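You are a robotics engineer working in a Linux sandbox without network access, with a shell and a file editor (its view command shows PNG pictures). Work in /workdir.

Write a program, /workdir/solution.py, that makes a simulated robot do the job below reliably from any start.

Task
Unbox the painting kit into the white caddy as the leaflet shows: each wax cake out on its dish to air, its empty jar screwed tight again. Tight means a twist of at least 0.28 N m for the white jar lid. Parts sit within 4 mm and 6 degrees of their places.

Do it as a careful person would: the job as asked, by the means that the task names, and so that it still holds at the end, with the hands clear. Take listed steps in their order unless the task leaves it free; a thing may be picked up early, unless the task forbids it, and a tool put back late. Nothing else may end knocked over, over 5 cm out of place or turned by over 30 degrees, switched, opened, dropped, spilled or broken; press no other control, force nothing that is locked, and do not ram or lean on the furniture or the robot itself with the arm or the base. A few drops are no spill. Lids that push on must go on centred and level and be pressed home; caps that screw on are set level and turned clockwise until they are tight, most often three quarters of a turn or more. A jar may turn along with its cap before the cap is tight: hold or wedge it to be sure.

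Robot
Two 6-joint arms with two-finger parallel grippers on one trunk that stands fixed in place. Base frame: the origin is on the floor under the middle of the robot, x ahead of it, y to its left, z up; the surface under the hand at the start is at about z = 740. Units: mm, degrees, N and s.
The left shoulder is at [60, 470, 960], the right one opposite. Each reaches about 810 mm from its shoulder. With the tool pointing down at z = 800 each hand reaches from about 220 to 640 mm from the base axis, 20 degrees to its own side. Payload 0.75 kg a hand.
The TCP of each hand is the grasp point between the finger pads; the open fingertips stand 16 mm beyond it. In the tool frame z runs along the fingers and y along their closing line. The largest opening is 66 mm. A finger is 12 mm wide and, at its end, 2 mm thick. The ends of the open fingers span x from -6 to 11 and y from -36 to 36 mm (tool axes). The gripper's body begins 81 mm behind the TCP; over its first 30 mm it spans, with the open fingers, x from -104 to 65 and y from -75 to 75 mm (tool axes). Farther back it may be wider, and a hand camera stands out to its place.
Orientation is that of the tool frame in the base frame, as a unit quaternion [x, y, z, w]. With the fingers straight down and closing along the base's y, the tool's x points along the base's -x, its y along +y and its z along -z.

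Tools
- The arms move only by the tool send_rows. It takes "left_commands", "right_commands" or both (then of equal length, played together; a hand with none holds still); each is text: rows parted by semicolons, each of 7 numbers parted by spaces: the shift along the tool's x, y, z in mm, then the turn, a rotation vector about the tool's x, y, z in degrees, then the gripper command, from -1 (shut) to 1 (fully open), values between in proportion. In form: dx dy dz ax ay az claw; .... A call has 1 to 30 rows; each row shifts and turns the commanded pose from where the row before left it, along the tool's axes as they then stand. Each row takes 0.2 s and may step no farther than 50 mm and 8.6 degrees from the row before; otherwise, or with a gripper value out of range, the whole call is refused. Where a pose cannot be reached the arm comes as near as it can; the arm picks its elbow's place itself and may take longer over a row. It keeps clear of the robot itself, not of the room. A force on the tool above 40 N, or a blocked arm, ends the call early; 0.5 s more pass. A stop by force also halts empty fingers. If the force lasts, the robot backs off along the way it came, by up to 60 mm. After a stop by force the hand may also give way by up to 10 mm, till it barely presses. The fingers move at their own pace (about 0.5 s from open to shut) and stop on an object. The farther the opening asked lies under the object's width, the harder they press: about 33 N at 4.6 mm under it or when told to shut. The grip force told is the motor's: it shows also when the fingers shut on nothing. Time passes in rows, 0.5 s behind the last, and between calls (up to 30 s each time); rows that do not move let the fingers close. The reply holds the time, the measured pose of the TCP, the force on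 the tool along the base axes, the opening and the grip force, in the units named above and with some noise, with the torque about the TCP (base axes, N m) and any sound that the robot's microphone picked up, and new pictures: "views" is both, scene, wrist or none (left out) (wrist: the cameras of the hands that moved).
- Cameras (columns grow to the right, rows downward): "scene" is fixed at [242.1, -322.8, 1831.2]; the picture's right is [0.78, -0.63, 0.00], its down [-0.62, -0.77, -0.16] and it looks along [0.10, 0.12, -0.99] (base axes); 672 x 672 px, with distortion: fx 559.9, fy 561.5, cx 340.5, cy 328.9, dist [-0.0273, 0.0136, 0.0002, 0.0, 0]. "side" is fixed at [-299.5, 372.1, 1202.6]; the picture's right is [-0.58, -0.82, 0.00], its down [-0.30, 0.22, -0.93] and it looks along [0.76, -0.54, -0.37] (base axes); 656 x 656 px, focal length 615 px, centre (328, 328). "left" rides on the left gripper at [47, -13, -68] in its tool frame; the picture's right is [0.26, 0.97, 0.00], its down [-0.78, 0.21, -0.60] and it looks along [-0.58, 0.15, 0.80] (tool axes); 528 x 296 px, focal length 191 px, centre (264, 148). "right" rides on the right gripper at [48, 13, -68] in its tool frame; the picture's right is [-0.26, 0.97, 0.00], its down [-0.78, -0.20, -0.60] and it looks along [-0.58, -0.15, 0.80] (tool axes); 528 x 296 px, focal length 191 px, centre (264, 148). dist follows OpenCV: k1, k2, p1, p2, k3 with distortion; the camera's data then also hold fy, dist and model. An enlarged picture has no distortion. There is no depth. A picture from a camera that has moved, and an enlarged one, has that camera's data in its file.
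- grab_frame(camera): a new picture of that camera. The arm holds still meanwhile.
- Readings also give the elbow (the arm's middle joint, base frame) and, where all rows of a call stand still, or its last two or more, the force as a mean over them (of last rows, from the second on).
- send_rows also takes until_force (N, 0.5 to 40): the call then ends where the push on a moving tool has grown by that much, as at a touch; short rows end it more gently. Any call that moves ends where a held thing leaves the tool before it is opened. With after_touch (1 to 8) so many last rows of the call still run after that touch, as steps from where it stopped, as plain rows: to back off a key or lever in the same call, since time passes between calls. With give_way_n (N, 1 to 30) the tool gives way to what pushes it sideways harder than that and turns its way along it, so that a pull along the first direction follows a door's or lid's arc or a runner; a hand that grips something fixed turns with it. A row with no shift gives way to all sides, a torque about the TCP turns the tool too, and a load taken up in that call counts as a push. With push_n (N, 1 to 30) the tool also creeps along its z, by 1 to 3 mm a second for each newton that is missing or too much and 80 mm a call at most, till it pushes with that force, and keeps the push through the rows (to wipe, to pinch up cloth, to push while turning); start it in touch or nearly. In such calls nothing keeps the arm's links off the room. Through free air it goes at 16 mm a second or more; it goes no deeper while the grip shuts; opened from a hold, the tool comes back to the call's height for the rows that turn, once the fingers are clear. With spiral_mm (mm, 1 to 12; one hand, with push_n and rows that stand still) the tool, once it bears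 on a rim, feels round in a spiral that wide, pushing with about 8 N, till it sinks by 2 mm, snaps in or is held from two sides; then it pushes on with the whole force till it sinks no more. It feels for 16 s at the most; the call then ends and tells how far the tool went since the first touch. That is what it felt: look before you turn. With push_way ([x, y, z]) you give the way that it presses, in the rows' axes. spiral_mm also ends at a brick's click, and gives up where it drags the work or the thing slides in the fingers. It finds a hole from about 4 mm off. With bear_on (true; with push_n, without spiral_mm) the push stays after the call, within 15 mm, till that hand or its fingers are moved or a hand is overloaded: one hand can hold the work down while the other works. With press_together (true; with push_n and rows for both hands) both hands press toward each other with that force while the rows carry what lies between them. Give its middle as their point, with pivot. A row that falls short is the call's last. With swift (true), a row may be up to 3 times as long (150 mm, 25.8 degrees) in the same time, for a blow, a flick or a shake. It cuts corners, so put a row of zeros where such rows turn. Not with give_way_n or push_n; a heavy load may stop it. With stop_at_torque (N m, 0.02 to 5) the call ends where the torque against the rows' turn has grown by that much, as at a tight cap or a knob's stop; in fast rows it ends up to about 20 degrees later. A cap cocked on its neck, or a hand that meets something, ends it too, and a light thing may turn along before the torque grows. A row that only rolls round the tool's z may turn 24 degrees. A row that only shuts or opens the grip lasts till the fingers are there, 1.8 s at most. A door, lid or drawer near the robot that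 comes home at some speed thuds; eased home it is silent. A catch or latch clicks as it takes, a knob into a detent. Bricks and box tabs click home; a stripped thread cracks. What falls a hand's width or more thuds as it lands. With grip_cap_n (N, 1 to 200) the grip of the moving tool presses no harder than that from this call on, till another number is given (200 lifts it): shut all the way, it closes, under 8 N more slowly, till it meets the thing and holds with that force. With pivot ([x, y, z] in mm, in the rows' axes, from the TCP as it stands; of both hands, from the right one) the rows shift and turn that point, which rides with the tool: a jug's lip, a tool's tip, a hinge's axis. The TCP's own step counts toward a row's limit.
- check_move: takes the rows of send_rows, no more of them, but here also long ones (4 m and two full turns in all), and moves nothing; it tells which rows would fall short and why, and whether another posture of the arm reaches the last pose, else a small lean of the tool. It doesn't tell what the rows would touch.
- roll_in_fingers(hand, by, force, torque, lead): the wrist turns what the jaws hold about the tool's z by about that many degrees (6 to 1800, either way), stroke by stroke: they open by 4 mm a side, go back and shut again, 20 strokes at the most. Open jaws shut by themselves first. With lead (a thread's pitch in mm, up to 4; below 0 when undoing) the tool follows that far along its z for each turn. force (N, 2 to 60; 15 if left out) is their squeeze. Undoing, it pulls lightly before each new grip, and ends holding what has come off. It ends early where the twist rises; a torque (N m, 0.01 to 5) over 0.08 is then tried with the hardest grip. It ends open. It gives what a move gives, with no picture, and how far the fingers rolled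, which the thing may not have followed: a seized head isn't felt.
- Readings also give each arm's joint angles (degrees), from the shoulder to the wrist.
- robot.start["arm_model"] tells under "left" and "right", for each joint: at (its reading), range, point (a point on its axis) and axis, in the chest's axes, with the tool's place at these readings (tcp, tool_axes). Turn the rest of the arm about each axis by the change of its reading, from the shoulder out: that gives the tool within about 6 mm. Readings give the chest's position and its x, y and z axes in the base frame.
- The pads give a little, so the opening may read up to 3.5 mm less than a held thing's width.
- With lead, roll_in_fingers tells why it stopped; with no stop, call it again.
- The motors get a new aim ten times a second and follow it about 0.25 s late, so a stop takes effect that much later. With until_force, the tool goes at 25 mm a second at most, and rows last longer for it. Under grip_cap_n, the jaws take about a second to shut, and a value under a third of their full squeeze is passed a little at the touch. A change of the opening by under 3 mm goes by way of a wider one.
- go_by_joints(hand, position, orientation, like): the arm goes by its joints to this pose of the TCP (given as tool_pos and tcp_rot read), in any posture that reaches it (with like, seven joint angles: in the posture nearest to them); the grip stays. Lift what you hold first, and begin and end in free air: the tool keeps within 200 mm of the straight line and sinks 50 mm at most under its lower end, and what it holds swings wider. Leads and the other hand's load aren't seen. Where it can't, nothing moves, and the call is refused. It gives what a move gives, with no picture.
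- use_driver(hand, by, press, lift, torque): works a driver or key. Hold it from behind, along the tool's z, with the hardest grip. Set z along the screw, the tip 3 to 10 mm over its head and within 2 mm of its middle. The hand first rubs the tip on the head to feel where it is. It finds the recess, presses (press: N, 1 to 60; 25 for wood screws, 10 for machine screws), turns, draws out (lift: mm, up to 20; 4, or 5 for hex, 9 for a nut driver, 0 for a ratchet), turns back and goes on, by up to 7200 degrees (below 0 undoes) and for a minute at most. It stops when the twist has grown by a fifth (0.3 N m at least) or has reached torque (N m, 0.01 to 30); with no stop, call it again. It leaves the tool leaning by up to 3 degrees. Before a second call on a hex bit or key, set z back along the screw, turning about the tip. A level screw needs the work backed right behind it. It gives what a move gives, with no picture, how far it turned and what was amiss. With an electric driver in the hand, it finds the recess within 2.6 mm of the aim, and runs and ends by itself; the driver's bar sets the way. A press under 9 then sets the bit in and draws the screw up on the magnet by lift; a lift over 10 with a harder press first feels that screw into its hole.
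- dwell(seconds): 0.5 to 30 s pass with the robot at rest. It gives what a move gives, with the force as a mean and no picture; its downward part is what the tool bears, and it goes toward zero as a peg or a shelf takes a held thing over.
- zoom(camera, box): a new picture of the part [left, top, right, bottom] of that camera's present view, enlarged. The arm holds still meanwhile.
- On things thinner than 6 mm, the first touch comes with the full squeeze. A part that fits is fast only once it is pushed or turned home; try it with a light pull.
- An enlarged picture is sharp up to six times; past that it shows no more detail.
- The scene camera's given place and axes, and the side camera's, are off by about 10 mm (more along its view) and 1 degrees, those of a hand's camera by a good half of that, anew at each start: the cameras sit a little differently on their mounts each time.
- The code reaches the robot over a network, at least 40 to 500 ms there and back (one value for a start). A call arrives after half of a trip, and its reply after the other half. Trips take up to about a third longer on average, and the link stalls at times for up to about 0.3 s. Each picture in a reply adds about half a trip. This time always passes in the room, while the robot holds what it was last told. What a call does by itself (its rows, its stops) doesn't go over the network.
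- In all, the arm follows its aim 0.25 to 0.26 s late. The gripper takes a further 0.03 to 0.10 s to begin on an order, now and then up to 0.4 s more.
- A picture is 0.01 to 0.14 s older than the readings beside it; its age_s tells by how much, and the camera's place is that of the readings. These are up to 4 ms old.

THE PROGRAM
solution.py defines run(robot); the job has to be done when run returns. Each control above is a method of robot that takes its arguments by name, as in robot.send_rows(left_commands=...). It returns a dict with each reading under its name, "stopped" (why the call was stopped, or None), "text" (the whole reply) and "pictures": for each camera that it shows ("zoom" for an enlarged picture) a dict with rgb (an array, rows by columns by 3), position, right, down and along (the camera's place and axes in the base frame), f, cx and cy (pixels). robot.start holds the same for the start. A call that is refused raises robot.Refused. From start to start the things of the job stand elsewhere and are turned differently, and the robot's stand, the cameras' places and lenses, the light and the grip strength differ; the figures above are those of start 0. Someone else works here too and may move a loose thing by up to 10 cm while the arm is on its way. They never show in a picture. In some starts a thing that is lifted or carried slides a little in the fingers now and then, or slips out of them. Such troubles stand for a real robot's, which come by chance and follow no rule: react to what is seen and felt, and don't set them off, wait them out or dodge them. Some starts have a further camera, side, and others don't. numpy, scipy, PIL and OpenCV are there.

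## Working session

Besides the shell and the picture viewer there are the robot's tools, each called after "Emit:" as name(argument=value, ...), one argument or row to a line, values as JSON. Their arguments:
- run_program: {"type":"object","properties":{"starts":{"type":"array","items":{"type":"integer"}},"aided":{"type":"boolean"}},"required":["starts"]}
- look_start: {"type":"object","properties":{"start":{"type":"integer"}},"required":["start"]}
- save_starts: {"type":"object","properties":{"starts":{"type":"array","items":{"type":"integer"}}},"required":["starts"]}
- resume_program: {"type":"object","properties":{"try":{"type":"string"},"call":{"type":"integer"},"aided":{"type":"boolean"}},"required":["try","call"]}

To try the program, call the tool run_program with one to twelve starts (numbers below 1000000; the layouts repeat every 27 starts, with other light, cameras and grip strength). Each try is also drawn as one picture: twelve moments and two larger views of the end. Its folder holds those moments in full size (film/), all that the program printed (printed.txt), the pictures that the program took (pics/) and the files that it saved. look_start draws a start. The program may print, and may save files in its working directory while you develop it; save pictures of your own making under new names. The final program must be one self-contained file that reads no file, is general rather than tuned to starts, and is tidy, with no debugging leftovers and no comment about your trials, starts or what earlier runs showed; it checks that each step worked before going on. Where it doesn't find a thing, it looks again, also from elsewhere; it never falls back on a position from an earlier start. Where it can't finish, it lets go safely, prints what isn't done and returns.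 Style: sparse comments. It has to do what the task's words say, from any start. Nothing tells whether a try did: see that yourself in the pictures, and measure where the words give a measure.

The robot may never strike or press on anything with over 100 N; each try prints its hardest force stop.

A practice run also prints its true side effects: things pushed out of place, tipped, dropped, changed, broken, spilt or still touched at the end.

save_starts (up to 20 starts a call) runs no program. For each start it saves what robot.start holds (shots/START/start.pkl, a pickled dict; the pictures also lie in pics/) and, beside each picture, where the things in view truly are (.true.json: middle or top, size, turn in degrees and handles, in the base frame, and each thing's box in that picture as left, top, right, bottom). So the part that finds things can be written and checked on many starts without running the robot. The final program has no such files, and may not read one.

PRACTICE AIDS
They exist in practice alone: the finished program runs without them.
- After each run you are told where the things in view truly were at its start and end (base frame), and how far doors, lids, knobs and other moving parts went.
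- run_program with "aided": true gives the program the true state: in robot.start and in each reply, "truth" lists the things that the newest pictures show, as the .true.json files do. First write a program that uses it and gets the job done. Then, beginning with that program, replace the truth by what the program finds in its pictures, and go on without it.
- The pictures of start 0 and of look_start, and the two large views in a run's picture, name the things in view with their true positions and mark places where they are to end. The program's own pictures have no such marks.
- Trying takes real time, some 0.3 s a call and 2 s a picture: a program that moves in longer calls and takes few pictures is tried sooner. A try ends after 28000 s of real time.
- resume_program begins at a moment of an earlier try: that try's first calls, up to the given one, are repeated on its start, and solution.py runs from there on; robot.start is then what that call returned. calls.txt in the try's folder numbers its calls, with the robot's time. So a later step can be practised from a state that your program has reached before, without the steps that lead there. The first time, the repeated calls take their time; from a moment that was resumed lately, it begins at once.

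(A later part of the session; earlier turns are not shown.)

```bash
cd /workdir; cat src/d_kin.py src/e_arm.py
```

```text
# ---------------------------------------------------------------- kinematics and the hand's shape

UPPER, ELBOW_BEND, FORE, HAND = 305.94, 11.25, 300.0, 200.0
Q_LOW, Q_HIGH = vec(-175, -104, 2, -175, -105, -175), vec(175, 70, 178, 175, 126, 175)
TIP, PAD_X = 16.0, 3.3
MASSES = (0.8, 0.7, 0.7)


def about_y(deg):
    c, s = np.cos(np.radians(deg)), np.sin(np.radians(deg))
    return np.array([[c, 0, s], [0, 1, 0], [-s, 0, c]])


def about_z(deg):
    c, s = np.cos(np.radians(deg)), np.sin(np.radians(deg))
    return np.array([[c, -s, 0], [s, c, 0], [0, 0, 1]])


def shoulder(side):
    return vec(60, 470 * side, 960)


def chain(side, q, stretch=(0.0, 0.0)):
    """Tool pose, elbow, wrist and the joints' axes at the six joint angles q."""
    waist = about_z(-side * q[0])
    elbow = shoulder(side) + waist @ about_y(q[1] + ELBOW_BEND)[:, 2] * (UPPER + stretch[0])
    fore = waist @ about_y(q[1] + q[2])
    wrist = elbow + fore[:, 2] * (FORE + stretch[1])
    rolled = fore @ about_z(-side * q[3])
    R = rolled @ about_y(q[4]) @ about_z(-side * q[5])
    axes = np.array([-side * Z, waist[:, 1], waist[:, 1], -side * fore[:, 2], rolled[:, 1], -side * R[:, 2]])
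    return Pose(wrist + R[:, 2] * HAND, R), elbow, wrist, axes


def jacobian(side, q):
    """Tool shift (mm) and turn (degrees) for each degree of each joint."""
    tool, elbow, wrist, axes = chain(side, q)
    levers = tool.p - np.array([shoulder(side)] * 2 + [elbow] + [wrist] * 3)
    return np.vstack([np.radians(np.cross(axes, levers)).T, axes.T])


def gravity_torques(side, q):
    tool, elbow, wrist, axes = chain(side, q)
    base = shoulder(side)
    weights = [(1, base + 0.7 * (elbow - base)), (2, elbow + 0.6 * (wrist - elbow)), (5, tool((-8, 0, -110)))]
    pivots = [base, base, elbow, wrist, wrist, wrist]
    return vec(*[sum(axes[j] @ np.cross(at - pivots[j], -Z) * m * 0.0098 for m, (last, at) in zip(MASSES, weights) if last >= j)
                 for j in range(6)])


def inverse(side, pose, near=None):
    """Joint angles for a tool pose, elbow up, or None; near picks the wrist's branch."""
    d = pose.p - pose.R[:, 2] * HAND - shoulder(side)
    length = norm(d)
    if not 130 < length < UPPER + FORE - 0.3:
        return None
    q0 = -side * heading(d)
    lift = np.degrees(np.arccos((UPPER ** 2 + length ** 2 - FORE ** 2) / (2 * UPPER * length)))
    bend = np.degrees(np.arccos((length ** 2 - UPPER ** 2 - FORE ** 2) / (2 * UPPER * FORE)))
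    q1, q2 = np.degrees(np.arccos(d[2] / length)) - lift - ELBOW_BEND, bend + ELBOW_BEND
    W = (about_z(-side * q0) @ about_y(q1 + q2)).T @ pose.R
    q4 = np.degrees(np.arccos(np.clip(W[2, 2], -1, 1)))
    q3, q5 = -side * np.degrees(np.arctan2(W[1, 2], W[0, 2])), -side * np.degrees(np.arctan2(W[2, 1], -W[2, 0]))
    q = vec(q0, q1, q2, q3, q4, q5)
    flipped = vec(q0, q1, q2, wrap(q3 + 180), -q4, wrap(q5 + 180))
    if near is None:
        return flipped if abs(q3) > 105 else q
    q = flipped if near[4] < 0 else q
    q[[3, 5]] = near[[3, 5]] + wrap(q[[3, 5]] - near[[3, 5]])
    return q


def finger_point(s, width, x, y, back):
    """A point of finger s, y out from its inner face and back from its tip, in the tool frame."""
    return vec(x, s * (width / 2 + y + 0.097 * back), TIP - back)


def finger_edges(width, eye, length=26.0):
    parts = []
    for s in (1, -1):
        near, far, outer = (finger_point(s, width, x, y, 0) for x, y in ((8.3, 0), (-1.65, 0), (8.3, 1.55)))
        parts += [segment(outer, finger_point(s, width, 8.3 + 0.195 * length, 1.55 + 0.354 * length, length),
                          X + s * Y, BLACK, WHITE, 24), segment(near, outer, X + Z, BLACK, WHITE, 2)]
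        if s * eye[1] < width / 2 - 3:
            parts += [segment(near, far, -s * Y, BLACK, WHITE, 8),
                      segment(far, finger_point(s, width, -1.65 - 0.355 * length, 0, length), -s * Y, BLACK, WHITE, 24)]
    return join(parts)


def finger_section(s, width, back):
    thick = np.interp(back, (0, 38, 55, 75), (1.6, 15.5, 30, 34))
    near, far = 8.3 + 0.2 * back + np.interp(back, (38, 55), (0, 3)), -1.7 - 0.355 * min(back, 50)
    inner = -0.097 * back * (back > 45)
    return np.array([finger_point(s, width, x, y, back) for x in (near, far) for y in (inner, thick)])


def finger_mask(view, tool, width, grow=3):
    mask = np.zeros(view.img.shape[:2], np.uint8)
    for s in (1, -1):
        for a, b in ((0, 38), (38, 55), (55, 68)):
            uv = view.project(tool(np.vstack([finger_section(s, width, a), finger_section(s, width, b)])))
            cv2.fillConvexPoly(mask, cv2.convexHull(np.clip(uv, -3000, 3000).round().astype(np.int32)), 1)
    return cv2.dilate(mask, np.ones((2 * grow + 1,) * 2, np.uint8)).astype(np.float32)


# ---------------------------------------------------------------- one arm: where it truly is, and how to move it

BASE, OFFSET, GIVE, STRETCH, PAD, MOUNT, LOCAL = (slice(a, b) for a, b in zip((0, 6, 12, 18, 20, 23, 29), (6, 12, 18, 20, 23, 29, 35)))
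LOCAL_SPREAD = vec(0.7, 0.7, 0.7, 0.2, 0.2, 0.3)
MODEL_SPREAD = np.r_[14, 14, 3, 0.3, 0.3, 1.2, 1, 1, 1, 3, 2, 2, 0.01, 0.15, 0.3, 0.6, 0.8, 0.01, 0.7, 0.7, 0.6, 0.6, 0.6,
                     7, 7, 7, 0.6, 0.6, 0.6, LOCAL_SPREAD]
OPEN = 66.0
LEARNING = vec(0.5, 0.5, 0.3, 0.4, 0.3, 0.4)
LEAST_MOVE = vec(0.03, 0.12, 0.1, 0.08, 0.06, 0.15)


class Arm:
    """The readings come from the motors; a Kalman filter fed by the hand's camera turns them into true poses."""

    def __init__(self, rig, name):
        self.rig, self.name, self.side = rig, name, SIDE[name]
        self.x, self.P = np.zeros(len(MODEL_SPREAD)), np.diag(MODEL_SPREAD ** 2)
        self.q, self.opening, self.cap = None, OPEN, None
        self.read(rig.robot.start)
        self.aim = self.q.copy()
        self.lead = np.array([[-0.17, -1.8, -0.5, -0.15, -0.3, -0.15], [0.17, -0.4, -0.1, 0.15, 0.0, 0.15]])
        self.mount = self.told.inv() * View(rig.robot.start["pictures"][name]).told
        self.known, self.gain, self.load, self.hold = False, 1.0, None, None

    def read(self, reply):
        key = self.name + "_"
        if key + "tool_pos" not in reply:
            return
        self.told = Pose(reply[key + "tool_pos"], Rotation.from_quat(reply[key + "tcp_rot"]).as_matrix())
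        self.width, self.force = reply[key + "gripper_width"], np.array(reply[key + "ft_force"])
        self.torque = np.array(reply[key + "ft_torque"])
        q = np.delete(np.array(reply[key + "joint angles"], float), 2)
        J = jacobian(self.side, q)
        q = q + np.linalg.solve(J.T @ J + 0.5 * np.eye(6), J.T @ self.told.minus(chain(self.side, q)[0]))
        if self.q is not None:
            keep = np.exp(-norm(J @ (q - self.q) * vec(1, 1, 1, 3, 3, 3)) / 150 - 0.002)
            self.x[LOCAL] *= keep
            self.P[LOCAL] *= keep
            self.P[:, LOCAL] *= keep
            self.P[LOCAL, LOCAL] += np.diag(LOCAL_SPREAD ** 2) * (1 - keep ** 2)
        self.q = q

    def true_pose(self, q, x=None):
        x = self.x if x is None else x
        tool = chain(self.side, q + x[OFFSET] + x[GIVE] * gravity_torques(self.side, q), x[STRETCH])[0] * Pose(x[PAD])
        pivot = Pose(shoulder(self.side))
        return (self.rig.from_base * pivot.nudged(x[BASE]) * pivot.inv() * tool).nudged(x[LOCAL])

    def camera_pose(self, x=None):
        x = self.x if x is None else x
        return self.true_pose(self.q, x) * self.mount.nudged(x[MOUNT])

    @property
    def pose(self):
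        return self.true_pose(self.q)

    def joints_for(self, pose, near=None, exact=True):
        """Joint readings at which the tool truly has this pose, or None."""
        pivot = Pose(shoulder(self.side))
        to_arm = (self.rig.from_base * pivot.nudged(self.x[BASE]) * pivot.inv()).inv()
        q = inverse(self.side, to_arm * pose * Pose(-self.x[PAD]), None if near is None else near + self.x[OFFSET])
        if q is None:
            return None
        q = q - self.x[OFFSET]
        for _ in range(2 * exact):
            J = jacobian(self.side, q + self.x[OFFSET])
            miss = pose.minus(self.true_pose(q))
            q = q + np.linalg.solve(J.T @ J + 0.002 * np.eye(6), J.T @ np.r_[to_arm.R @ miss[:3], to_arm.R @ miss[3:]])
        return q

    # -- seeing

    def picture(self, box=None):
        if box is None:
            pic = self.rig.call("grab_frame", camera=self.name)["pictures"][self.name]
        else:
            pic = self.rig.call("zoom", camera=self.name, box=[int(round(b)) for b in box])["pictures"]["zoom"]
        return self.place_view(View(pic, self.gain))

    def place_view(self, view):
        view.pose, view.tool, view.shade = self.camera_pose(), self.pose, 1.0
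        view.hidden = finger_mask(view, view.tool, self.width)
        return view

    def camera_slopes(self):
        now = self.camera_pose()
        return np.stack([self.camera_pose(self.x + 0.01 * d).minus(now) / 0.01 for d in np.eye(len(self.x))], 1)

    def absorb(self, H, change, cov):
        """Updates the filter, given the change and the remaining covariance of the quantity H x."""
        before = H @ self.P @ H.T
        gain = self.P @ H.T @ np.linalg.inv(before)
        self.x = self.x + gain @ change
        self.P = self.P - gain @ (before - cov) @ gain.T
        return gain

    def fix(self, view):
        """Corrects the hand's pose by the fixed things in a fresh view; tells whether that worked."""
        H = self.camera_slopes()
        spread = H @ self.P @ H.T
        site, fit = self.rig.site, None
        if self.known:
            doubt = np.sqrt(np.trace(spread[3:, 3:])) / 57 + np.sqrt(np.trace(spread[:3, :3])) / 120
            first = float(np.clip(1.5 * doubt * view.f, 3, 12))
            fit = site.fit_camera(view, spread, (first, 0.6 * first + 0.8, 2.5, 2))
        if fit is None or fit.share < 0.55:
            wide = site.search_camera(view, spread + np.diag(vec(3, 3, 3, 1, 1, 1) ** 2), 3.0 if self.known else 10.0)
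            if wide and wide.share > 0.6 and wide.count > 150:
                fit = site.fit_camera(view, spread, (2.5, 2), wide.x)
        good = fit is not None and fit.share >= 0.55 and fit.count >= (25 if self.known else 150)
        if good:
            seen = view.pose.nudged(fit.x)
            gain = self.absorb(H, fit.x, fit.cov)
            self.x = self.x + gain @ seen.minus(self.camera_pose())
            self.known = True
        self.place_view(view)
        return good

    def look(self, box=None):
        view = self.picture(box)
        view.fixed = self.fix(view)
        return view

    def learn_mount(self, views):
        """Finds the camera's place on the hand from the fingertips; views are (view, opening)."""
        mount = self.mount
        grid = np.arange(-19.5, 19.6, 1.5)
        shifts = np.stack(np.meshgrid(grid, grid, grid), -1).reshape(-1, 3)
        score = np.zeros(len(shifts))
        for view, width in views:
            view.hidden[:] = 0
            e = finger_edges(width, np.zeros(3), 12)[::3]
            light = cv2.GaussianBlur(np.clip(view.img.mean(2), 45, 110), (0, 0), 2)
            n, uv = image_normals(view, e, mount)[2], view.project(e.p[None] - shifts[:, None], mount)
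            score += (view.sample(uv + 5 * n, light) - view.sample(uv - 5 * n, light)).sum(1)
        x = np.r_[shifts[score.argmax()], 0, 0, 0]
        spread = self.P[MOUNT, MOUNT]
        for length, reaches in ((12, (12, 8, 6, 4)), (26, (6, 4, 3, 2, 2))):
            edges = [finger_edges(width, mount.p + x[:3], length) for _, width in views]
            fit = fit_edges(lambda x: [(v, e, mount.nudged(x), True) for (v, _), e in zip(views, edges)], x, spread, reaches,
                            self.x[MOUNT], noise=2.0)
            x = fit.x
        if fit.share > 0.55:
            self.absorb(np.eye(len(self.x))[MOUNT], x - self.x[MOUNT], fit.cov)
        return fit.share > 0.55

    # -- moving

    def rows(self, aims):
        """Rows that take the commanded pose through these joint angles."""
        rows, before = [], chain(self.side, self.aim)[0]
        for aim in aims:
            after = chain(self.side, aim)[0]
            step = before.inv() * after
            rows.append(" ".join("%.4f" % v for v in (*step.p, *rotvec(step.R), self.opening / 33 - 1)))
            before, self.aim = after, aim
        return {self.name + "_commands": ";".join(rows)}

    def leads(self, q):
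        """How far a command must run ahead of each joint to turn it backward or forward."""
        return self.lead * vec(1, max(gravity_torques(self.side, q)[1], 2.0) / 7.5, 1, 1, 1, 1)

    def aims_along(self, path):
        """Commands for a path of joint angles, and the way that each joint turns last."""
        aims, before, lead, way = [], self.q, self.aim - self.q, np.zeros(6)
        for q in path:
            moves = np.abs(q - before) > 0.9 * LEAST_MOVE
            way = np.where(moves, np.sign(q - before), way)
            low, high = self.leads(q)
            lead = np.where(way > 0, high, np.where(way < 0, low, np.clip(lead, 0.8 * low + 0.2 * high, 0.2 * low + 0.8 * high)))
            aim, last = np.clip(q + lead, Q_LOW + 0.5, Q_HIGH - 0.5), aims[-1] if aims else self.aim
            step = chain(self.side, aim)[0].minus(chain(self.side, last)[0])
            count = int(max(norm(step[:3]) / 46, norm(step[3:]) / 8.0)) + 1
            aims += [last + (aim - last) * (k + 1) / count for k in range(count)]
            before = np.where(moves, q, before)
        return aims, way

    def learn_leads(self, goal, way):
        for j in np.flatnonzero(way):
            self.lead[int(way[j] > 0), j] += LEARNING[j] * np.clip(goal[j] - self.q[j], -0.8, 0.8)
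        self.lead = np.clip(self.lead, -3.5, 1.5)
        middle = self.lead.mean(0)
        self.lead = np.array([np.minimum(self.lead[0], middle), np.maximum(self.lead[1], middle)])

    def jump(self, q):
        """Goes to joint angles in one call; unlike rows, this may pass a straight wrist."""
        self.aim = np.clip(q + self.leads(q).mean(0), Q_LOW + 0.5, Q_HIGH - 0.5)
        pose = chain(self.side, self.aim)[0]
        return not self.rig.call("go_by_joints", hand=self.name, position=pose.p.tolist(), like=np.insert(self.aim, 2, 0).tolist(),
                                 orientation=Rotation.from_matrix(pose.R).as_quat().tolist())["stopped"]

    def anchor(self):
        """Sets the commanded pose to where the arm stands, after the robot has changed it by itself."""
        self.jump(self.q)

    def follow(self, path, free=True, **options):
        return self.rig.follow({self: path}, free, **options)

    def line(self, target, step=12.0, turn=4.0, start=None):
        """Joint angles along a straight line to a true pose."""
        q = self.q if start is None else start
        start = self.true_pose(q)
        gap = target.minus(start)
        path = []
        for share in eased(max(norm(gap[:3]) / step, norm(gap[3:]) / turn)):
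            q = self.joints_for(start.toward(target, share), q)
            if q is None or (q < Q_LOW).any() or (q > Q_HIGH).any():
                raise Trouble("the %s arm cannot reach that far" % self.name)
            path.append(q)
        return path

    def move(self, target, step=12.0, **options):
        return self.follow(self.line(target, step), **options)

    def slopes(self, point):
        now = self.pose * Pose(point)
        return np.stack([(self.true_pose(self.q + 0.01 * d) * Pose(point)).minus(now) / 0.01 for d in np.eye(6)], 1)

    def settle(self, target, within=(0.6, 2.5, 1.0), point=(0, 0, 0), tries=6):
        """Trims the pose till a point of the tool is within tolerances sideways, in height and in angle."""
        weights = 1 / np.repeat(within, (2, 1, 3))
        for attempt in range(tries + 1):
            miss = (target * Pose(point)).minus(self.pose * Pose(point)) * weights
            error = max(norm(miss[:2]), abs(miss[2]), norm(miss[3:]))
            if error < 1 or attempt == tries:
                return error
            J = self.slopes(point) * weights[:, None]
            stiff = vec(1, 2, 1, 0.6, 0.6, 0.3) / max(error, 1)
            for _ in range(3):
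                dq = np.linalg.solve(J.T @ J + np.diag(stiff ** 2), J.T @ miss)
                stiff = np.where(np.abs(dq) < LEAST_MOVE, 1e3, stiff)
            self.follow([self.q + dq * share for share in eased(np.abs(dq).max() / 1.5)])

    def ease_in(self, target, point, depth, play):
        """Lowers a point of the tool to a target that lies so deep in a hollow; tells whether it got there.

        It goes in short steps and steers all the while, so that a part that bears lightly on the rim slides in.
        """
        way, ahead, waits, stalls = np.zeros(6), 0.0, 0, 0
        while stalls < 7 and waits < 30:
            before = self.pose * Pose(point)
            miss = (target * Pose(point)).minus(before)
            left, inside = -miss[2], -miss[2] < depth - 2.5
            if left < 0.9 or (inside and left < 2.5 and ahead > 1.8):
                return True
            drop = min(left, 6.0 if inside else 2.2)
            if depth < left < depth + 3.5 and norm(miss[:2]) > 1.6 * play and waits < 3:
                drop = 0.4
            waits += drop < 1
            drop = float(np.clip(2.6 + 0.3 * stalls + 3 * inside - ahead, 0, drop)) * (self.force[2] < 11)
            J = self.slopes(point)
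            dq = np.linalg.solve(J.T @ J + 0.01 * np.eye(6), J.T @ np.r_[np.clip(0.7 * miss[:2], -2, 2), -drop, 0.3 * miss[3:]])
            turned = (np.sign(dq) != way) & (np.abs(dq) > vec(0.03, NEVER, 0.12, NEVER, NEVER, NEVER))
            way = np.where(turned, np.sign(dq), way)
            aim = np.where(turned, self.q + np.where(dq > 0, *self.leads(self.q)[::-1]), self.aim) + dq
            if not self.rig.send(self.rows([aim]), [self]):
                return False
            sunk = before.p[2] - self.pose(point)[2]
            ahead = max(ahead + drop - sunk, 0.0)
            stalls += ahead > 1.8 and sunk < 0.5
        return False

    def grip(self, opening, force=None):
        options = {} if force in (None, self.cap) else {"grip_cap_n": force}
        self.opening, self.cap = float(np.clip(opening, 0, OPEN)), force or self.cap
        return self.rig.call("send_rows", **self.rows([self.aim]), **options)


def eased(steps):
    """Shares of a way of so many steps that starts and ends gently."""
    count = int(np.ceil(steps))
    if count < 2:
        return [1.0]
    t = (np.arange(count + 2) + 1.0) / (count + 2)
    return 0.35 * t + 0.65 * (3 - 2 * t) * t * t


class Rig:
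    """The robot, its two arms, and the way from the base frame to the work frame."""

    def __init__(self, robot):
        self.robot, self.from_base, self.site, self.arms = robot, Pose(), Site(), {}
        self.arms = {name: Arm(self, name) for name in SIDE}

    def call(self, control, **arguments):
        reply = getattr(self.robot, control)(**arguments)
        for arm in self.arms.values():
            arm.read(reply)
        return reply

    def send(self, rows, arms, **options):
        reply = self.call("send_rows", **rows, **options)
        if reply["stopped"] or "out of reach" in reply["text"]:
            for arm in arms:
                arm.anchor()
            return False
        return True

    def follow(self, paths, free=True, **options):
        """Moves arms through their paths of joint angles; tells whether they went all the way."""
        plans = {arm: arm.aims_along(path) for arm, path in paths.items()}
        count = max(len(aims) for aims, _ in plans.values())
        count += count > 6 and free
        for k in range(0, count, 30):
            rows = {}
            for arm, (aims, _) in plans.items():
                rows.update(arm.rows((aims + aims[-1:] * count)[k:min(k + 30, count)]))
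            if not self.send(rows, paths, **options):
                return False
        for arm, (_, way) in plans.items():
            if free:
                arm.learn_leads(paths[arm][-1], way)
        return True
```

```bash
cd /workdir; cat src/f_overhead.py src/g_things.py src/h_detect.py
```

```text
# ---------------------------------------------------------------- the camera over the table

FIELD = vec(330, 580)


class Overhead:
    def __init__(self, rig):
        self.rig, self.gain = rig, 1.0
        self.to_work = Pose()

    def picture(self, box=None):
        if box is None:
            view = View(self.rig.call("grab_frame", camera="scene")["pictures"]["scene"], self.gain)
        else:
            view = View(self.rig.call("zoom", camera="scene", box=[int(b) for b in box])["pictures"]["zoom"], self.gain)
        view.pose = self.to_work * view.told
        return view

    def locate(self):
        """Finds the work frame; tells whether that worked."""
        view = self.picture()
        view.pose = find_layout(view)[0].inv() * view.told
        fit = self.rig.site.fit_camera(view, vec(25, 25, 25, 1.5, 1.5, 1.5), (6, 5, 4, 3, 2, 2))
        if fit is None or fit.share < 0.5:
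            return False
        view.pose = view.pose.nudged(fit.x)
        self.to_work = view.pose * view.told.inv()
        self.gain = self.rig.site.colour_gain([view])
        return True

    def base_frame(self):
        """The base frame's pose in the work frame, as far as this camera's data tell it."""
        told = View(self.rig.robot.start["pictures"]["scene"]).told.p
        turn = about_z(heading(self.to_work.R[:, 0]))
        return Pose((self.to_work(told) - turn @ told) * (1, 1, 0), turn)

    def mosaic(self, low=(-215, -470), high=(215, 470), tile=400.0, density=1.8):
        """One view straight down from the camera's place, sharp between the corners low and high."""
        whole = self.picture()
        grid = np.mgrid[low[0]:high[0]:20j, low[1]:high[1]:40j, DECK:DECK + 1].reshape(3, -1).T
        uv = whole.project(grid)
        uv = uv[whole.inside(uv)]
        first, span = uv.min(0) - 4, np.ptp(uv, axis=0) + 8
        counts = np.ceil(span / (tile * whole.scale(grid.mean(0))))
        size = (span / counts).max() + 8
        tiles = []
        for cell in np.unique((uv - first) // (span / counts), axis=0):
            corner = np.clip(first + (cell + 0.5) * span / counts - size / 2, 0, whole.size - size)
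            tiles.append(self.picture(np.r_[corner, corner + size]))
        return stitch(whole, tiles, density)

    def refine(self, view):
        """Trims the camera's pose by the caddy and the board."""
        site, base = self.rig.site, view.pose
        e = site.edges(view)
        fit = fit_edges(lambda x: [(view, e, base.nudged(x), True)], np.zeros(6), vec(15, 15, 15, 1, 1, 1), (5, 3, 2, 2))
        view.pose = base.nudged(fit.x)
        self.to_work = view.pose * base.inv() * self.to_work
        return fit


def intrinsics(view):
    return np.array([[view.f, 0, view.c[0]], [0, view.f, view.c[1]], [0, 0, 1]])


def stitch(whole, tiles, density):
    """Blends enlarged parts into the whole view, turned straight down."""
    eye, (rows, columns) = whole.pose.p, (2 * FIELD * density).astype(int).tolist()
    view = View({"rgb": np.zeros((rows, columns, 3), np.uint8), "position": eye, "right": -Y, "down": -X, "along": -Z,
                 "f": (eye[2] - DECK) * density, "cx": (FIELD[1] - eye[1]) * density, "cy": (FIELD[0] - eye[0]) * density})

    def warp(img, part, onto, flags=cv2.INTER_LINEAR):
        H = intrinsics(part) @ part.pose.R.T @ onto.pose.R @ np.linalg.inv(intrinsics(onto))
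        return cv2.warpPerspective(img, H, onto.size.astype(int).tolist(), flags=cv2.WARP_INVERSE_MAP | flags)

    total = np.full((rows, columns), 1e-9, np.float32)
    for part in [whole] + tiles:
        inner = np.pad(np.ones(part.size[::-1].astype(int) - 6, np.uint8), 3)
        weight = cv2.distanceTransform(inner, cv2.DIST_C, 3) ** 3 * np.float32(1e-8 if part is whole else 1)
        exposure = cv2.blur(warp(whole.img, whole, part) + 5, (151, 151)) / cv2.blur(part.img + 5, (151, 151))
        weight = warp(weight, part, view)
        view.img += warp(part.img * exposure, part, view, cv2.INTER_CUBIC).clip(0) * weight[..., None]
        total += weight
    view.img /= total[..., None]
    view.hidden = (total < 1e-7).astype(np.float32)
    return view


# ---------------------------------------------------------------- the parts of the kit
# A part's frame starts in its middle, with z up as the part is to stand in the caddy.

BACKGROUND = vec(195, 188, 172)
BEADS = {"pink": vec(125, 45, 70), "blue": vec(30, 45, 100)}
SMOKE, STEEL = vec(135, 130, 118), vec(110, 110, 105)
PLASTIC_HUE = {"pink": 25.0, "blue": 123.0}
TWEEZERS_SHAPE = ((-60, 2.1, 1.2), (-38, 4.1, 2.5), (-25, 5, 2.5), (10, 5, 2.2), (57, 4.5, 1.0))


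def flanks(radii, low, high, eye, inner, outer, count):
    """The two outlines of a cone or cylinder that stands along z."""
    half = np.degrees(np.arccos(min(radii[0] / max(norm(eye[:2]), 1e-6), 1)))
    normals = [flat(heading(eye) + s * half) for s in (1, -1)]
    e = join([segment(n * radii[0] + Z * low, n * radii[1] + Z * high, n, inner, outer, count) for n in normals])
    return e if half > 20 else e[:0]


def rounded(e, eye, radius):
    """Moves points from a square edge to where it shows once it is rounded."""
    graze = unit(np.cross(e.t, eye - e.p))
    graze *= np.sign((graze * e.n).sum(1, keepdims=True))
    e.p = e.p + radius * (np.where(e.tag[:, None] == CREASE, e.n, graze) - np.sqrt(2) * e.n)
    return e


def rim(radius, z, way, eye, inner, outer, count, bevel=0.4, crease=False):
    """What shows of the edge round a cylinder's top (way 1) or bottom (way -1)."""
    e = circle(Z * z, radius, inner, outer, count)
    flank, face = (unit(eye - e.p) * e.n).sum(1) > 0.1, (eye[2] - z) * way > 0
    e.n = unit(e.n + way * Z)
    e.step[flank & face], e.tag[flank & face] = 0, CREASE
    return rounded(e[(flank != face) | (flank & face & crease)], eye, bevel)


def rough(e):
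    e.tag[:] = ROUGH
    return e


def filling(radius, heights):
    return np.array([flat(a) * radius + Z * z for z in heights for a in (0, 90, 180, 270)])


class Grip:
    """The tool's pose on a part: leaning by tilt, its fingertips so far beyond a point that lies between them."""

    def __init__(self, point, tilt, beyond, width, cost=0.0, turn=0.0):
        R = about_z(turn) @ about_y(tilt) @ DOWN
        self.pose, self.width, self.cost = Pose(point - R @ (PAD_X, 0, TIP - beyond), R), width, cost


def down_to(drop, tilt):
    """How far leaning fingertips reach when their lower corner is to be so far under a point."""
    return (drop - 5 * abs(np.sin(np.radians(tilt)))) / np.cos(np.radians(tilt))


class Thing:
    period, yaw, squeeze, fall = 0.0, 0.0, 20, 0.3
    leans, props = (0.0,), ()
    hue, tolerance, least = 0.0, 15.0, 0.17

    def __init__(self, colour=None):
        self.colour, self.name = colour, " ".join(filter(None, (colour, self.noun)))
        self.pose, self.cov, self.level, self.placed, self.failures = None, None, True, False, 0

    def tint(self, red, blue, light, shade):
        """How much each pixel looks like this part, if shadows may darken it by shade."""
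        off = np.abs(wrap(np.degrees(np.arctan2(blue + 0.03, red)) - self.hue))
        return np.clip(2 - off / self.tolerance, 0, 1) * np.clip(np.hypot(red, blue + 0.03) / self.least * 2 - 1, 0, 1)

    def body(self, pose=None):
        return self.solids.moved(pose or self.pose)

    def goals(self, site):
        return [site.poses["caddy"] * Pose(mouth + Z * (self.half - self.sink), about_z(self.yaw)) for mouth in self.mouths]

    def stances(self):
        """Orientations in which it can rest, each with whether that is on a level surface."""
        for lean in self.leans + self.props:
            span = self.period if lean % 180 == 0 else 360.0
            sweep = np.radians(span) * self.solids.half.max() * (abs(np.sin(np.radians(lean))) if lean % 180 else 1)
            for turn in np.linspace(0, span, int(max(sweep, 2 * span / 360 * self.half * np.pi * (lean == 90)) / 4.2) + 1, endpoint=False):
                yield about_z(turn) @ about_y(lean), lean in self.leans

    def depth(self, R):
        """How far its lowest point lies under its middle."""
        s, down = self.solids, -R[2]
        reach = np.abs(down @ s.axes) * s.half
        reach[s.is_round, :2] = (np.hypot(*reach[s.is_round, :2].T) / 2)[:, None]
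        return float((s.centre @ down + reach.sum(1)).max())


class Cake(Thing):
    noun, half, sink, play, squeeze, fall = "wax cake", 5.0, 4.0, 1.2, 5, 2.4
    grips = [Grip(Z * 2.5, t, down_to(4.8, t), 29, (t / 22) ** 2) for t in (0, 12, -12, 24, -24, 34)]
    solids, core = cylinder(14.5, -5, 5), np.vstack([filling(12, (2,)), filling(9, (0,)) @ about_z(45)])

    def __init__(self, colour):
        super().__init__(colour)
        self.hue, self.mouths = {"pink": 5.0, "blue": 141.0}[colour], [DISH[colour]]

    def outline(self, eye):
        c = WAX[self.colour]
        up = np.sign(eye[2])
        return join([flanks((14.5, 14.5), -4, 4, eye, c, HUE, 2), rim(14.5, 5 * up, up, eye, c, HUE, 36, 1.0, True),
                     rough(rim(14.4, -5 * up, -up, eye, 0.6 * c, BACKGROUND, 28, 1.0))])


class Jar(Thing):
    noun, half, sink, play, mouths = "jar", 15.5, 8.0, 0.4, WELLS
    grips = [Grip(Z * 9.5, t, 7, 43, (t / 30) ** 2) for t in (0, 12, -12, 24, -24, 36, -36, 48, -48, 58, -58)]
    leans, props = (0.0, 82.5, 180.0), (20.0,)
    solids, core = cylinder(21.5, 3.5, 15.5) + cylinder(19, -15.5, 3.5), np.vstack([filling(14, (13,)), filling(6, (11,))])

    def tint(self, red, blue, light, shade):
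        return np.clip(2 - np.hypot(red - 0.01, blue + 0.05) / 0.11, 0, 1) * np.clip((light + shade - 4.2) / 0.3, 0, 1)

    def outline(self, eye):
        lid = join([flanks((21.3, 21.3), 4, 15, eye, WHITE, None, 3), rim(21.5, 15.5, 1, eye, WHITE, None, 44, crease=True),
                    rim(21.3, 3.5, -1, eye, WHITE, None, 36, crease=True)])
        glass = flanks((19, 19), -15, 3, eye, SMOKE, BACKGROUND, 5) + rim(19.3, -15.5, -1, eye, SMOKE, BACKGROUND, 32)
        return lid + rough(glass)[~cylinder(25, 3.5, 15.5).hides(glass.p, eye, 0)]


class Tray(Thing):
    noun, half, sink, play, mouths, period, yaw = "lilac tray", 8.0, 5.0, 0.5, BEDS, 180.0, 90.0
    grips = [Grip(vec(x, 0, 4), t, down_to(5.5, t), 48, (t / 30) ** 2 + (x / 14) ** 2) for t in (0, 15, -15, 30, -30) for x in (0, 20, -20)]
    grips += [Grip(vec(0, y, 4), t, down_to(5.5, t), 2.4, 8 + (t / 30) ** 2) for t in (0, 25, -25) for y in (22.8, -22.8)]
    hue, tolerance, least = 58.0, 14.0, 0.15
    solids, core = open_box(44, 24, 2.4, -8, -4, 8), np.mgrid[-36:37:18, -15:16:15, 0:1].reshape(3, -1).T

    def tint(self, red, blue, light, shade):
        return super().tint(red, blue, light, shade) * np.clip((light + shade - 4.3) / 0.3, 0, 1)

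    def outline(self, eye):
        parts = []
        for out, along, reach, half in sides((44, 24)):
            def line(inset, z, n, inner, outer, tag=0, gap=4.0):
                middle, ends = out * (reach - inset) + Z * z, along * (half - 2)
                return segment(middle - ends, middle + ends, unit(n), inner, outer, int(2 * half / gap), tag)

            if unit(eye - out * reach) @ out > 0.15:
                parts += [rounded(line(0, 8, out + Z, LILAC, 0.75 * LILAC, CREASE), eye, 0.6),
                          rounded(line(0, -8, out - Z, 0.6 * LILAC, BACKGROUND, ROUGH), eye, 2.0)]
            else:
                parts += [rounded(line(0, 8, out + Z, LILAC, HUE), eye, 0.6), line(1.8, 7.8, out + Z, 0.65 * LILAC, LILAC, gap=8.0)]
        return join(parts)


class Tube(Thing):
    noun, half, sink, play = "tube", 27.0, 25.0, 0.45
    grips = [Grip(Z * 20, t, 7, 25, (t / 35) ** 2) for t in (0, 12, -12, 24, -24, 36, -36, 48, -48, 60, -60)]
    leans = (0.0, 90.0, 180.0)
    solids, core = cylinder(12.5, -27, 27), np.vstack([filling(9, (24, 21)), filling(5, (22,)), filling(4, (-8,))])

    def __init__(self, colour):
        super().__init__(colour)
        self.hue, self.mouths = PLASTIC_HUE[colour], [TUBE_HOLE[colour]]

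    def outline(self, eye):
        c, b = PLASTIC[self.colour], BEADS[self.colour]
        cap = join([flanks((12.4, 12.4), 16, 27, eye, c, HUE, 4), rim(12.5, 27, 1, eye, c, HUE, 32, 0.8, True),
                    rim(12.3, 16.4, -1, eye, c, None, 20)[:None if eye[2] > 16 else 0]])
        beads = flanks((11, 11), -25, 12, eye, b, BACKGROUND, 9) + rim(11, -25.5, -1, eye, b, BACKGROUND, 16)
        return cap + rough(beads)[~cylinder(14.5, 16, 27).hides(beads.p, eye, 0)]


class Pen(Thing):
    noun, half, sink, play = "pen", 60.0, 35.0, 0.5
    grips = [Grip(Z * 12, t, 7, 10, (t < 0) * 4) for t in (45, 52, 60, 68, -52, -60, -68)]
    leans = (90.0,)
    solids = cylinder(6.4, -46, -7.5) + cylinder(5.5, -7.5, 60) + cylinder(3, -53, -46) + cylinder(1.2, -60, -53)
    core = filling(1.5, (-48, 0, 14, 28, 42, 54))

    def __init__(self, colour):
        super().__init__(colour)
        self.hue, self.mouths = PLASTIC_HUE[colour], [PEN_HOLE[colour]]

    def outline(self, eye):
        c = PLASTIC[self.colour]
        e = join([flanks((4.8, 4.8), -6, 58, eye, c, HUE, 16), flanks((1.8, 5), -53, -46, eye, c, HUE, 3),
                  flanks((6.1, 6.1), -42, -10, eye, WHITE, None, 7), rim(4.7, 59.6, 1, eye, c, HUE, 14, 1.0)])
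        for z, way in ((-7.2, -1), (-44.3, 1)):
            joint = circle(Z * z, 5.1, c, WHITE, 14)
            joint = joint[(unit(eye - joint.p) * joint.n).sum(1) > 0.45]
            joint.n[:] = way * Z
            e = e + joint
        return e


class Tweezers(Thing):
    noun, half, sink, play, mouths, period = "tweezers", 60.0, 35.0, 0.5, [SLOT], 180.0
    grips = [Grip(Z * 8, t, 7, 10, (t < 0) * 4) for t in (45, 52, 60, 68, -52, -60, -68)]
    leans = (90.0,)
    solids = box((-2.5, 2.5), (-5, 5), (-38, 60)) + box((-2, 2), (-3.2, 3.2), (-60, -38))
    core = filling(1.0, (-32, -15, 0, 15, 30, 45, 55))

    def tint(self, red, blue, light, shade):
        return np.clip(2 - np.hypot(red - 0.01, blue + 0.05) / 0.08, 0, 1) * np.clip((5.15 - light) / 0.15, 0, 1)

    def outline(self, eye):
        face, parts = np.sign(eye[0]), []
        for s in (1, -1):
            for (z0, y0, x0), (z1, y1, x1), count in zip(TWEEZERS_SHAPE, TWEEZERS_SHAPE[1:], (6, 3, 8, 10)):
                side = -face if s * eye[1] > 5 else face
                parts.append(segment((side * x0, s * y0, z0), (side * x1, s * y1, z1), s * Y, STEEL, None, count))
        end = -face if eye[2] > 60 else face
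        return join(parts + [segment((face * 2.5, -4, -38), (face * 2.5, 4, -38), -Z, STEEL, WHITE, 8),
                             segment((end, -3, 60), (end, 3, 60), Z, STEEL, None, 4)])


# ---------------------------------------------------------------- finding the parts in a picture

ZONE = np.mgrid[-225:226:2.5, -480:481:2.5, BOARD:BOARD + 1].reshape(3, -1).T


def without_spin(thing, R, cov):
    if not thing.period:
        keep = np.eye(3) - np.outer(R[:, 2], R[:, 2])
        cov[3:, 3:] = keep @ cov[3:, 3:] @ keep + 1e-3 * np.eye(3)
    return cov


def spread_of(thing, R, shift, height, lean, turn):
    """Covariance of a nudge of a part's pose."""
    return without_spin(thing, R, np.diag(vec(shift, shift, height, lean, lean, turn) ** 2))


class Sighting:
    """A part's pose as fitted to a view, from a start and a prior; quality is near 1 for a perfect match."""

    def __init__(self, thing, view, around, start, cov, reach, level=False, prior=None):
        prior = prior or start
        scale = view.scale(start.p)
        first = float(np.clip(reach * scale, 3, 16))
        pose, around = start, around.near(start.p, thing.half + 110)
        for reaches in ((first, 0.7 * first + 0.6, 0.4 * first + 1), (0.25 * first + 1.5, 2)):
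            e = thing.outline(pose.inv()(view.pose.p))
            sight = ~around.hides(pose(e.p), view.pose.p, 1.2)
            fit = fit_edges(lambda x: [(view, e.moved(prior.nudged(x)), None, sight)], pose.minus(prior), cov, reaches, np.zeros(6))
            pose = prior.nudged(fit.x)
        core = pose(thing.core)
        uv = view.project(core)
        shown = view.open_at(uv) & ~around.hides(core, view.pose.p, 1.2)
        self.tint = view.sample(uv, view.tint(thing))[shown].mean() if shown.any() else 0.0
        self.shown = fit.seen.mean()
        weight = np.where(fit.tags == ROUGH, 0.35, 1.0)
        self.share = weight @ fit.found / (weight @ (0.1 + 0.9 * fit.seen) + 1.5)
        self.quality = self.share * min(0.2 + 1.3 * self.tint, 1.0)
        self.pose, self.cov, self.level, self.fit = pose, fit.cov, level, fit


class Finder:
    """Looks for parts in one view, round a point of interest."""

    def __init__(self, view, site, point):
        self.view, self.around, self.floors = view, site.solids(), site.solids()
        self.rack, known_edges = RACK_TOP.moved(site.poses["right carton"]), site.edges(view)
        blur = max(1.2 * view.scale(point), 1.0)
        level = np.log(cv2.GaussianBlur(view.img, (0, 0), blur) + 10)
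        self.slopes = [cv2.Sobel(level, -1, dx, 1 - dx) * np.float32(blur * 0.31) for dx in (1, 0)]
        self.mask = (view.hidden > 0.5).astype(np.uint8)
        for a, b in zip(*(view.project(known_edges.p + s * known_edges.t).round().astype(int).tolist() for s in (-3.5, 3.5))):
            cv2.line(self.mask, a, b, 1, int(2 * blur) + 1)
        self.sharp = np.sqrt(sum((s ** 2).sum(2) for s in self.slopes)) > 0.14

    def add(self, thing):
        """Takes a part as found, so that its outline is not mistaken for another."""
        body = thing.body()
        self.around = self.around + body
        if isinstance(thing, Tray):
            self.floors, body = self.floors + body[:int(thing.level)], body[1:]
        for k in range(len(body.half)):
            hull = cv2.convexHull(self.view.project(body[k:k + 1].skin(8)).round().clip(-5000, 5000).astype(np.int32))
            cv2.fillConvexPoly(self.mask, hull, 1)
            cv2.polylines(self.mask, [hull], True, 1, 5)

    def resting(self, thing, xy, R):
        points = np.c_[np.atleast_2d(xy)[:, :2], np.zeros(len(np.atleast_2d(xy)))]
        points[:, 2] = (self.floors + self.rack[:int(thing.half > 50)]).top(points, 4) + thing.depth(R)
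        return points

    def candidates(self, thing, places, count):
        """The resting poses at these places whose outlines match best."""
        view, tint, found = self.view, self.view.tint(thing), []
        size = int(40 * view.scale(places.mean(0))) + 1
        busy = cv2.blur((self.sharp & (self.mask == 0)).astype(np.float32), (size, size))
        near = cv2.dilate(tint * (1 - self.mask), np.ones((size // 2 + 1,) * 2))
        uv = view.project(self.resting(thing, places, next(thing.stances())[0]))
        places = places[view.inside(uv) & (view.sample(uv, near) > 0.7) & (view.sample(uv, busy) > 0.05)]
        cells = places[:, :2] // (0.1 * (view.pose.p[2] - BOARD) + 15)
        for cell in np.unique(cells, axis=0):
            floor = self.resting(thing, places[(cells == cell).all(1)], np.eye(3)) - Z * thing.half
            for R, level in thing.stances():
                points = floor + Z * thing.depth(R)
                colour = view.sample(view.project(points[:, None] + thing.core @ R.T), tint).mean(1)
                points, colour = points[colour > 0.45], colour[colour > 0.45]
                if len(points):
                    score = self.outline_match(thing, points, R) * np.minimum(colour + 0.2, 1)
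                    found += [(score[k], Pose(points[k], R), level) for k in np.argsort(-score)[:2] if score[k] > 0.2]
        best = []
        for _, pose, level in sorted(found, key=lambda f: -f[0]):
            rivals = [b for b, _ in best if norm(b.p - pose.p) < 25]
            if len(rivals) < 3 and all(angle(b.R[:, 2], pose.R[:, 2]) > 15 or norm(b.p - pose.p) > 8 for b in rivals):
                best.append((pose, level))
                if len(best) == count:
                    break
        return best

    def outline_match(self, thing, points, R):
        view, middle = self.view, Pose(points.mean(0), R)
        e = thing.outline(middle.inv()(view.pose.p))[::2]
        _, t, n = image_normals(view, e.moved(middle))
        uv = view.project(points[:, None] + e.p @ R.T)
        gx, gy = (view.sample(uv, s) for s in self.slopes)
        step, sideways = (gx * d[:, :1] + gy * d[:, 1:] for d in (n, t))
        size = np.linalg.norm(e.step, axis=1)
        strength = np.where(size > 0, (step * unit(e.step)).sum(2), np.linalg.norm(step, axis=2)) - 0.7 * np.linalg.norm(sideways, axis=2)
        match = np.clip(strength / np.maximum(0.45 * size, 0.2), 0, 1)
        return np.where(view.sample(uv, self.mask) > 0, 0.25, match).mean(1)

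    def sight(self, thing, pose, level, reach=4.0):
        """The best fit near a resting pose: level if that will do, else leaning."""
        view, around = self.view, self.around
        first = Sighting(thing, view, around, pose, spread_of(thing, pose.R, 6, 0.3, 0.3, 10), reach, level)
        if level and not 0.2 < first.quality < 0.8:
            return first
        starts = [first.pose] + [first.pose.nudged(np.r_[0, 0, 4, 17 * flat(a)]) for a in range(0, 360, 60) if level and thing.leans[0] == 0]
        loose = max((Sighting(thing, view, around, s, spread_of(thing, s.R, 8, 5, 12, 12), reach) for s in starts), key=lambda s: s.quality)
        loose.quality -= 0.1
        return self.seat(thing, loose) if not level or loose.quality > first.quality + 0.05 else first

    def seat(self, thing, sighting):
        """Slides a leaning part along the line of sight till it rests on something."""
        ray, skin = unit(sighting.pose.p - self.view.pose.p), sighting.pose(thing.solids.skin(6))
        around, slides = self.around.near(sighting.pose.p, thing.half + 60), np.arange(-12, 12.1, 0.5)
        doubt = np.sqrt(ray @ sighting.cov[:3, :3] @ ray)
        gaps = vec(*[around.distance(skin + s * ray).min() for s in slides])
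        sighting.pose = sighting.pose.shifted(ray * slides[((slides / doubt) ** 2 + np.minimum((gaps / 1.5) ** 2, 9)).argmin()])
        return sighting

    def find(self, thing, places, count=4):
        """Sightings of a part at distinct places, the best first."""
        best, found, skin = [], [self.sight(thing, *c) for c in self.candidates(thing, places, count)], thing.solids.skin(4)
        for s in found:
            s.quality -= min(0.8 * (self.around.distance(s.pose(skin)) < -1.1).mean(), 0.25)
        for s in sorted(found, key=lambda s: -s.quality):
            if all(norm(s.pose.p - b.pose.p) > 25 for b in best):
                best.append(s)
        return best

    def search(self, thing):
        """As find, over the whole table; long parts are first looked for on their rack."""
        found = self.find(thing, ZONE[self.rack.top(ZONE) > 0], 6) if thing.half > 50 else []
        return found if found and found[0].quality > 0.6 else self.find(thing, ZONE, 10)
```

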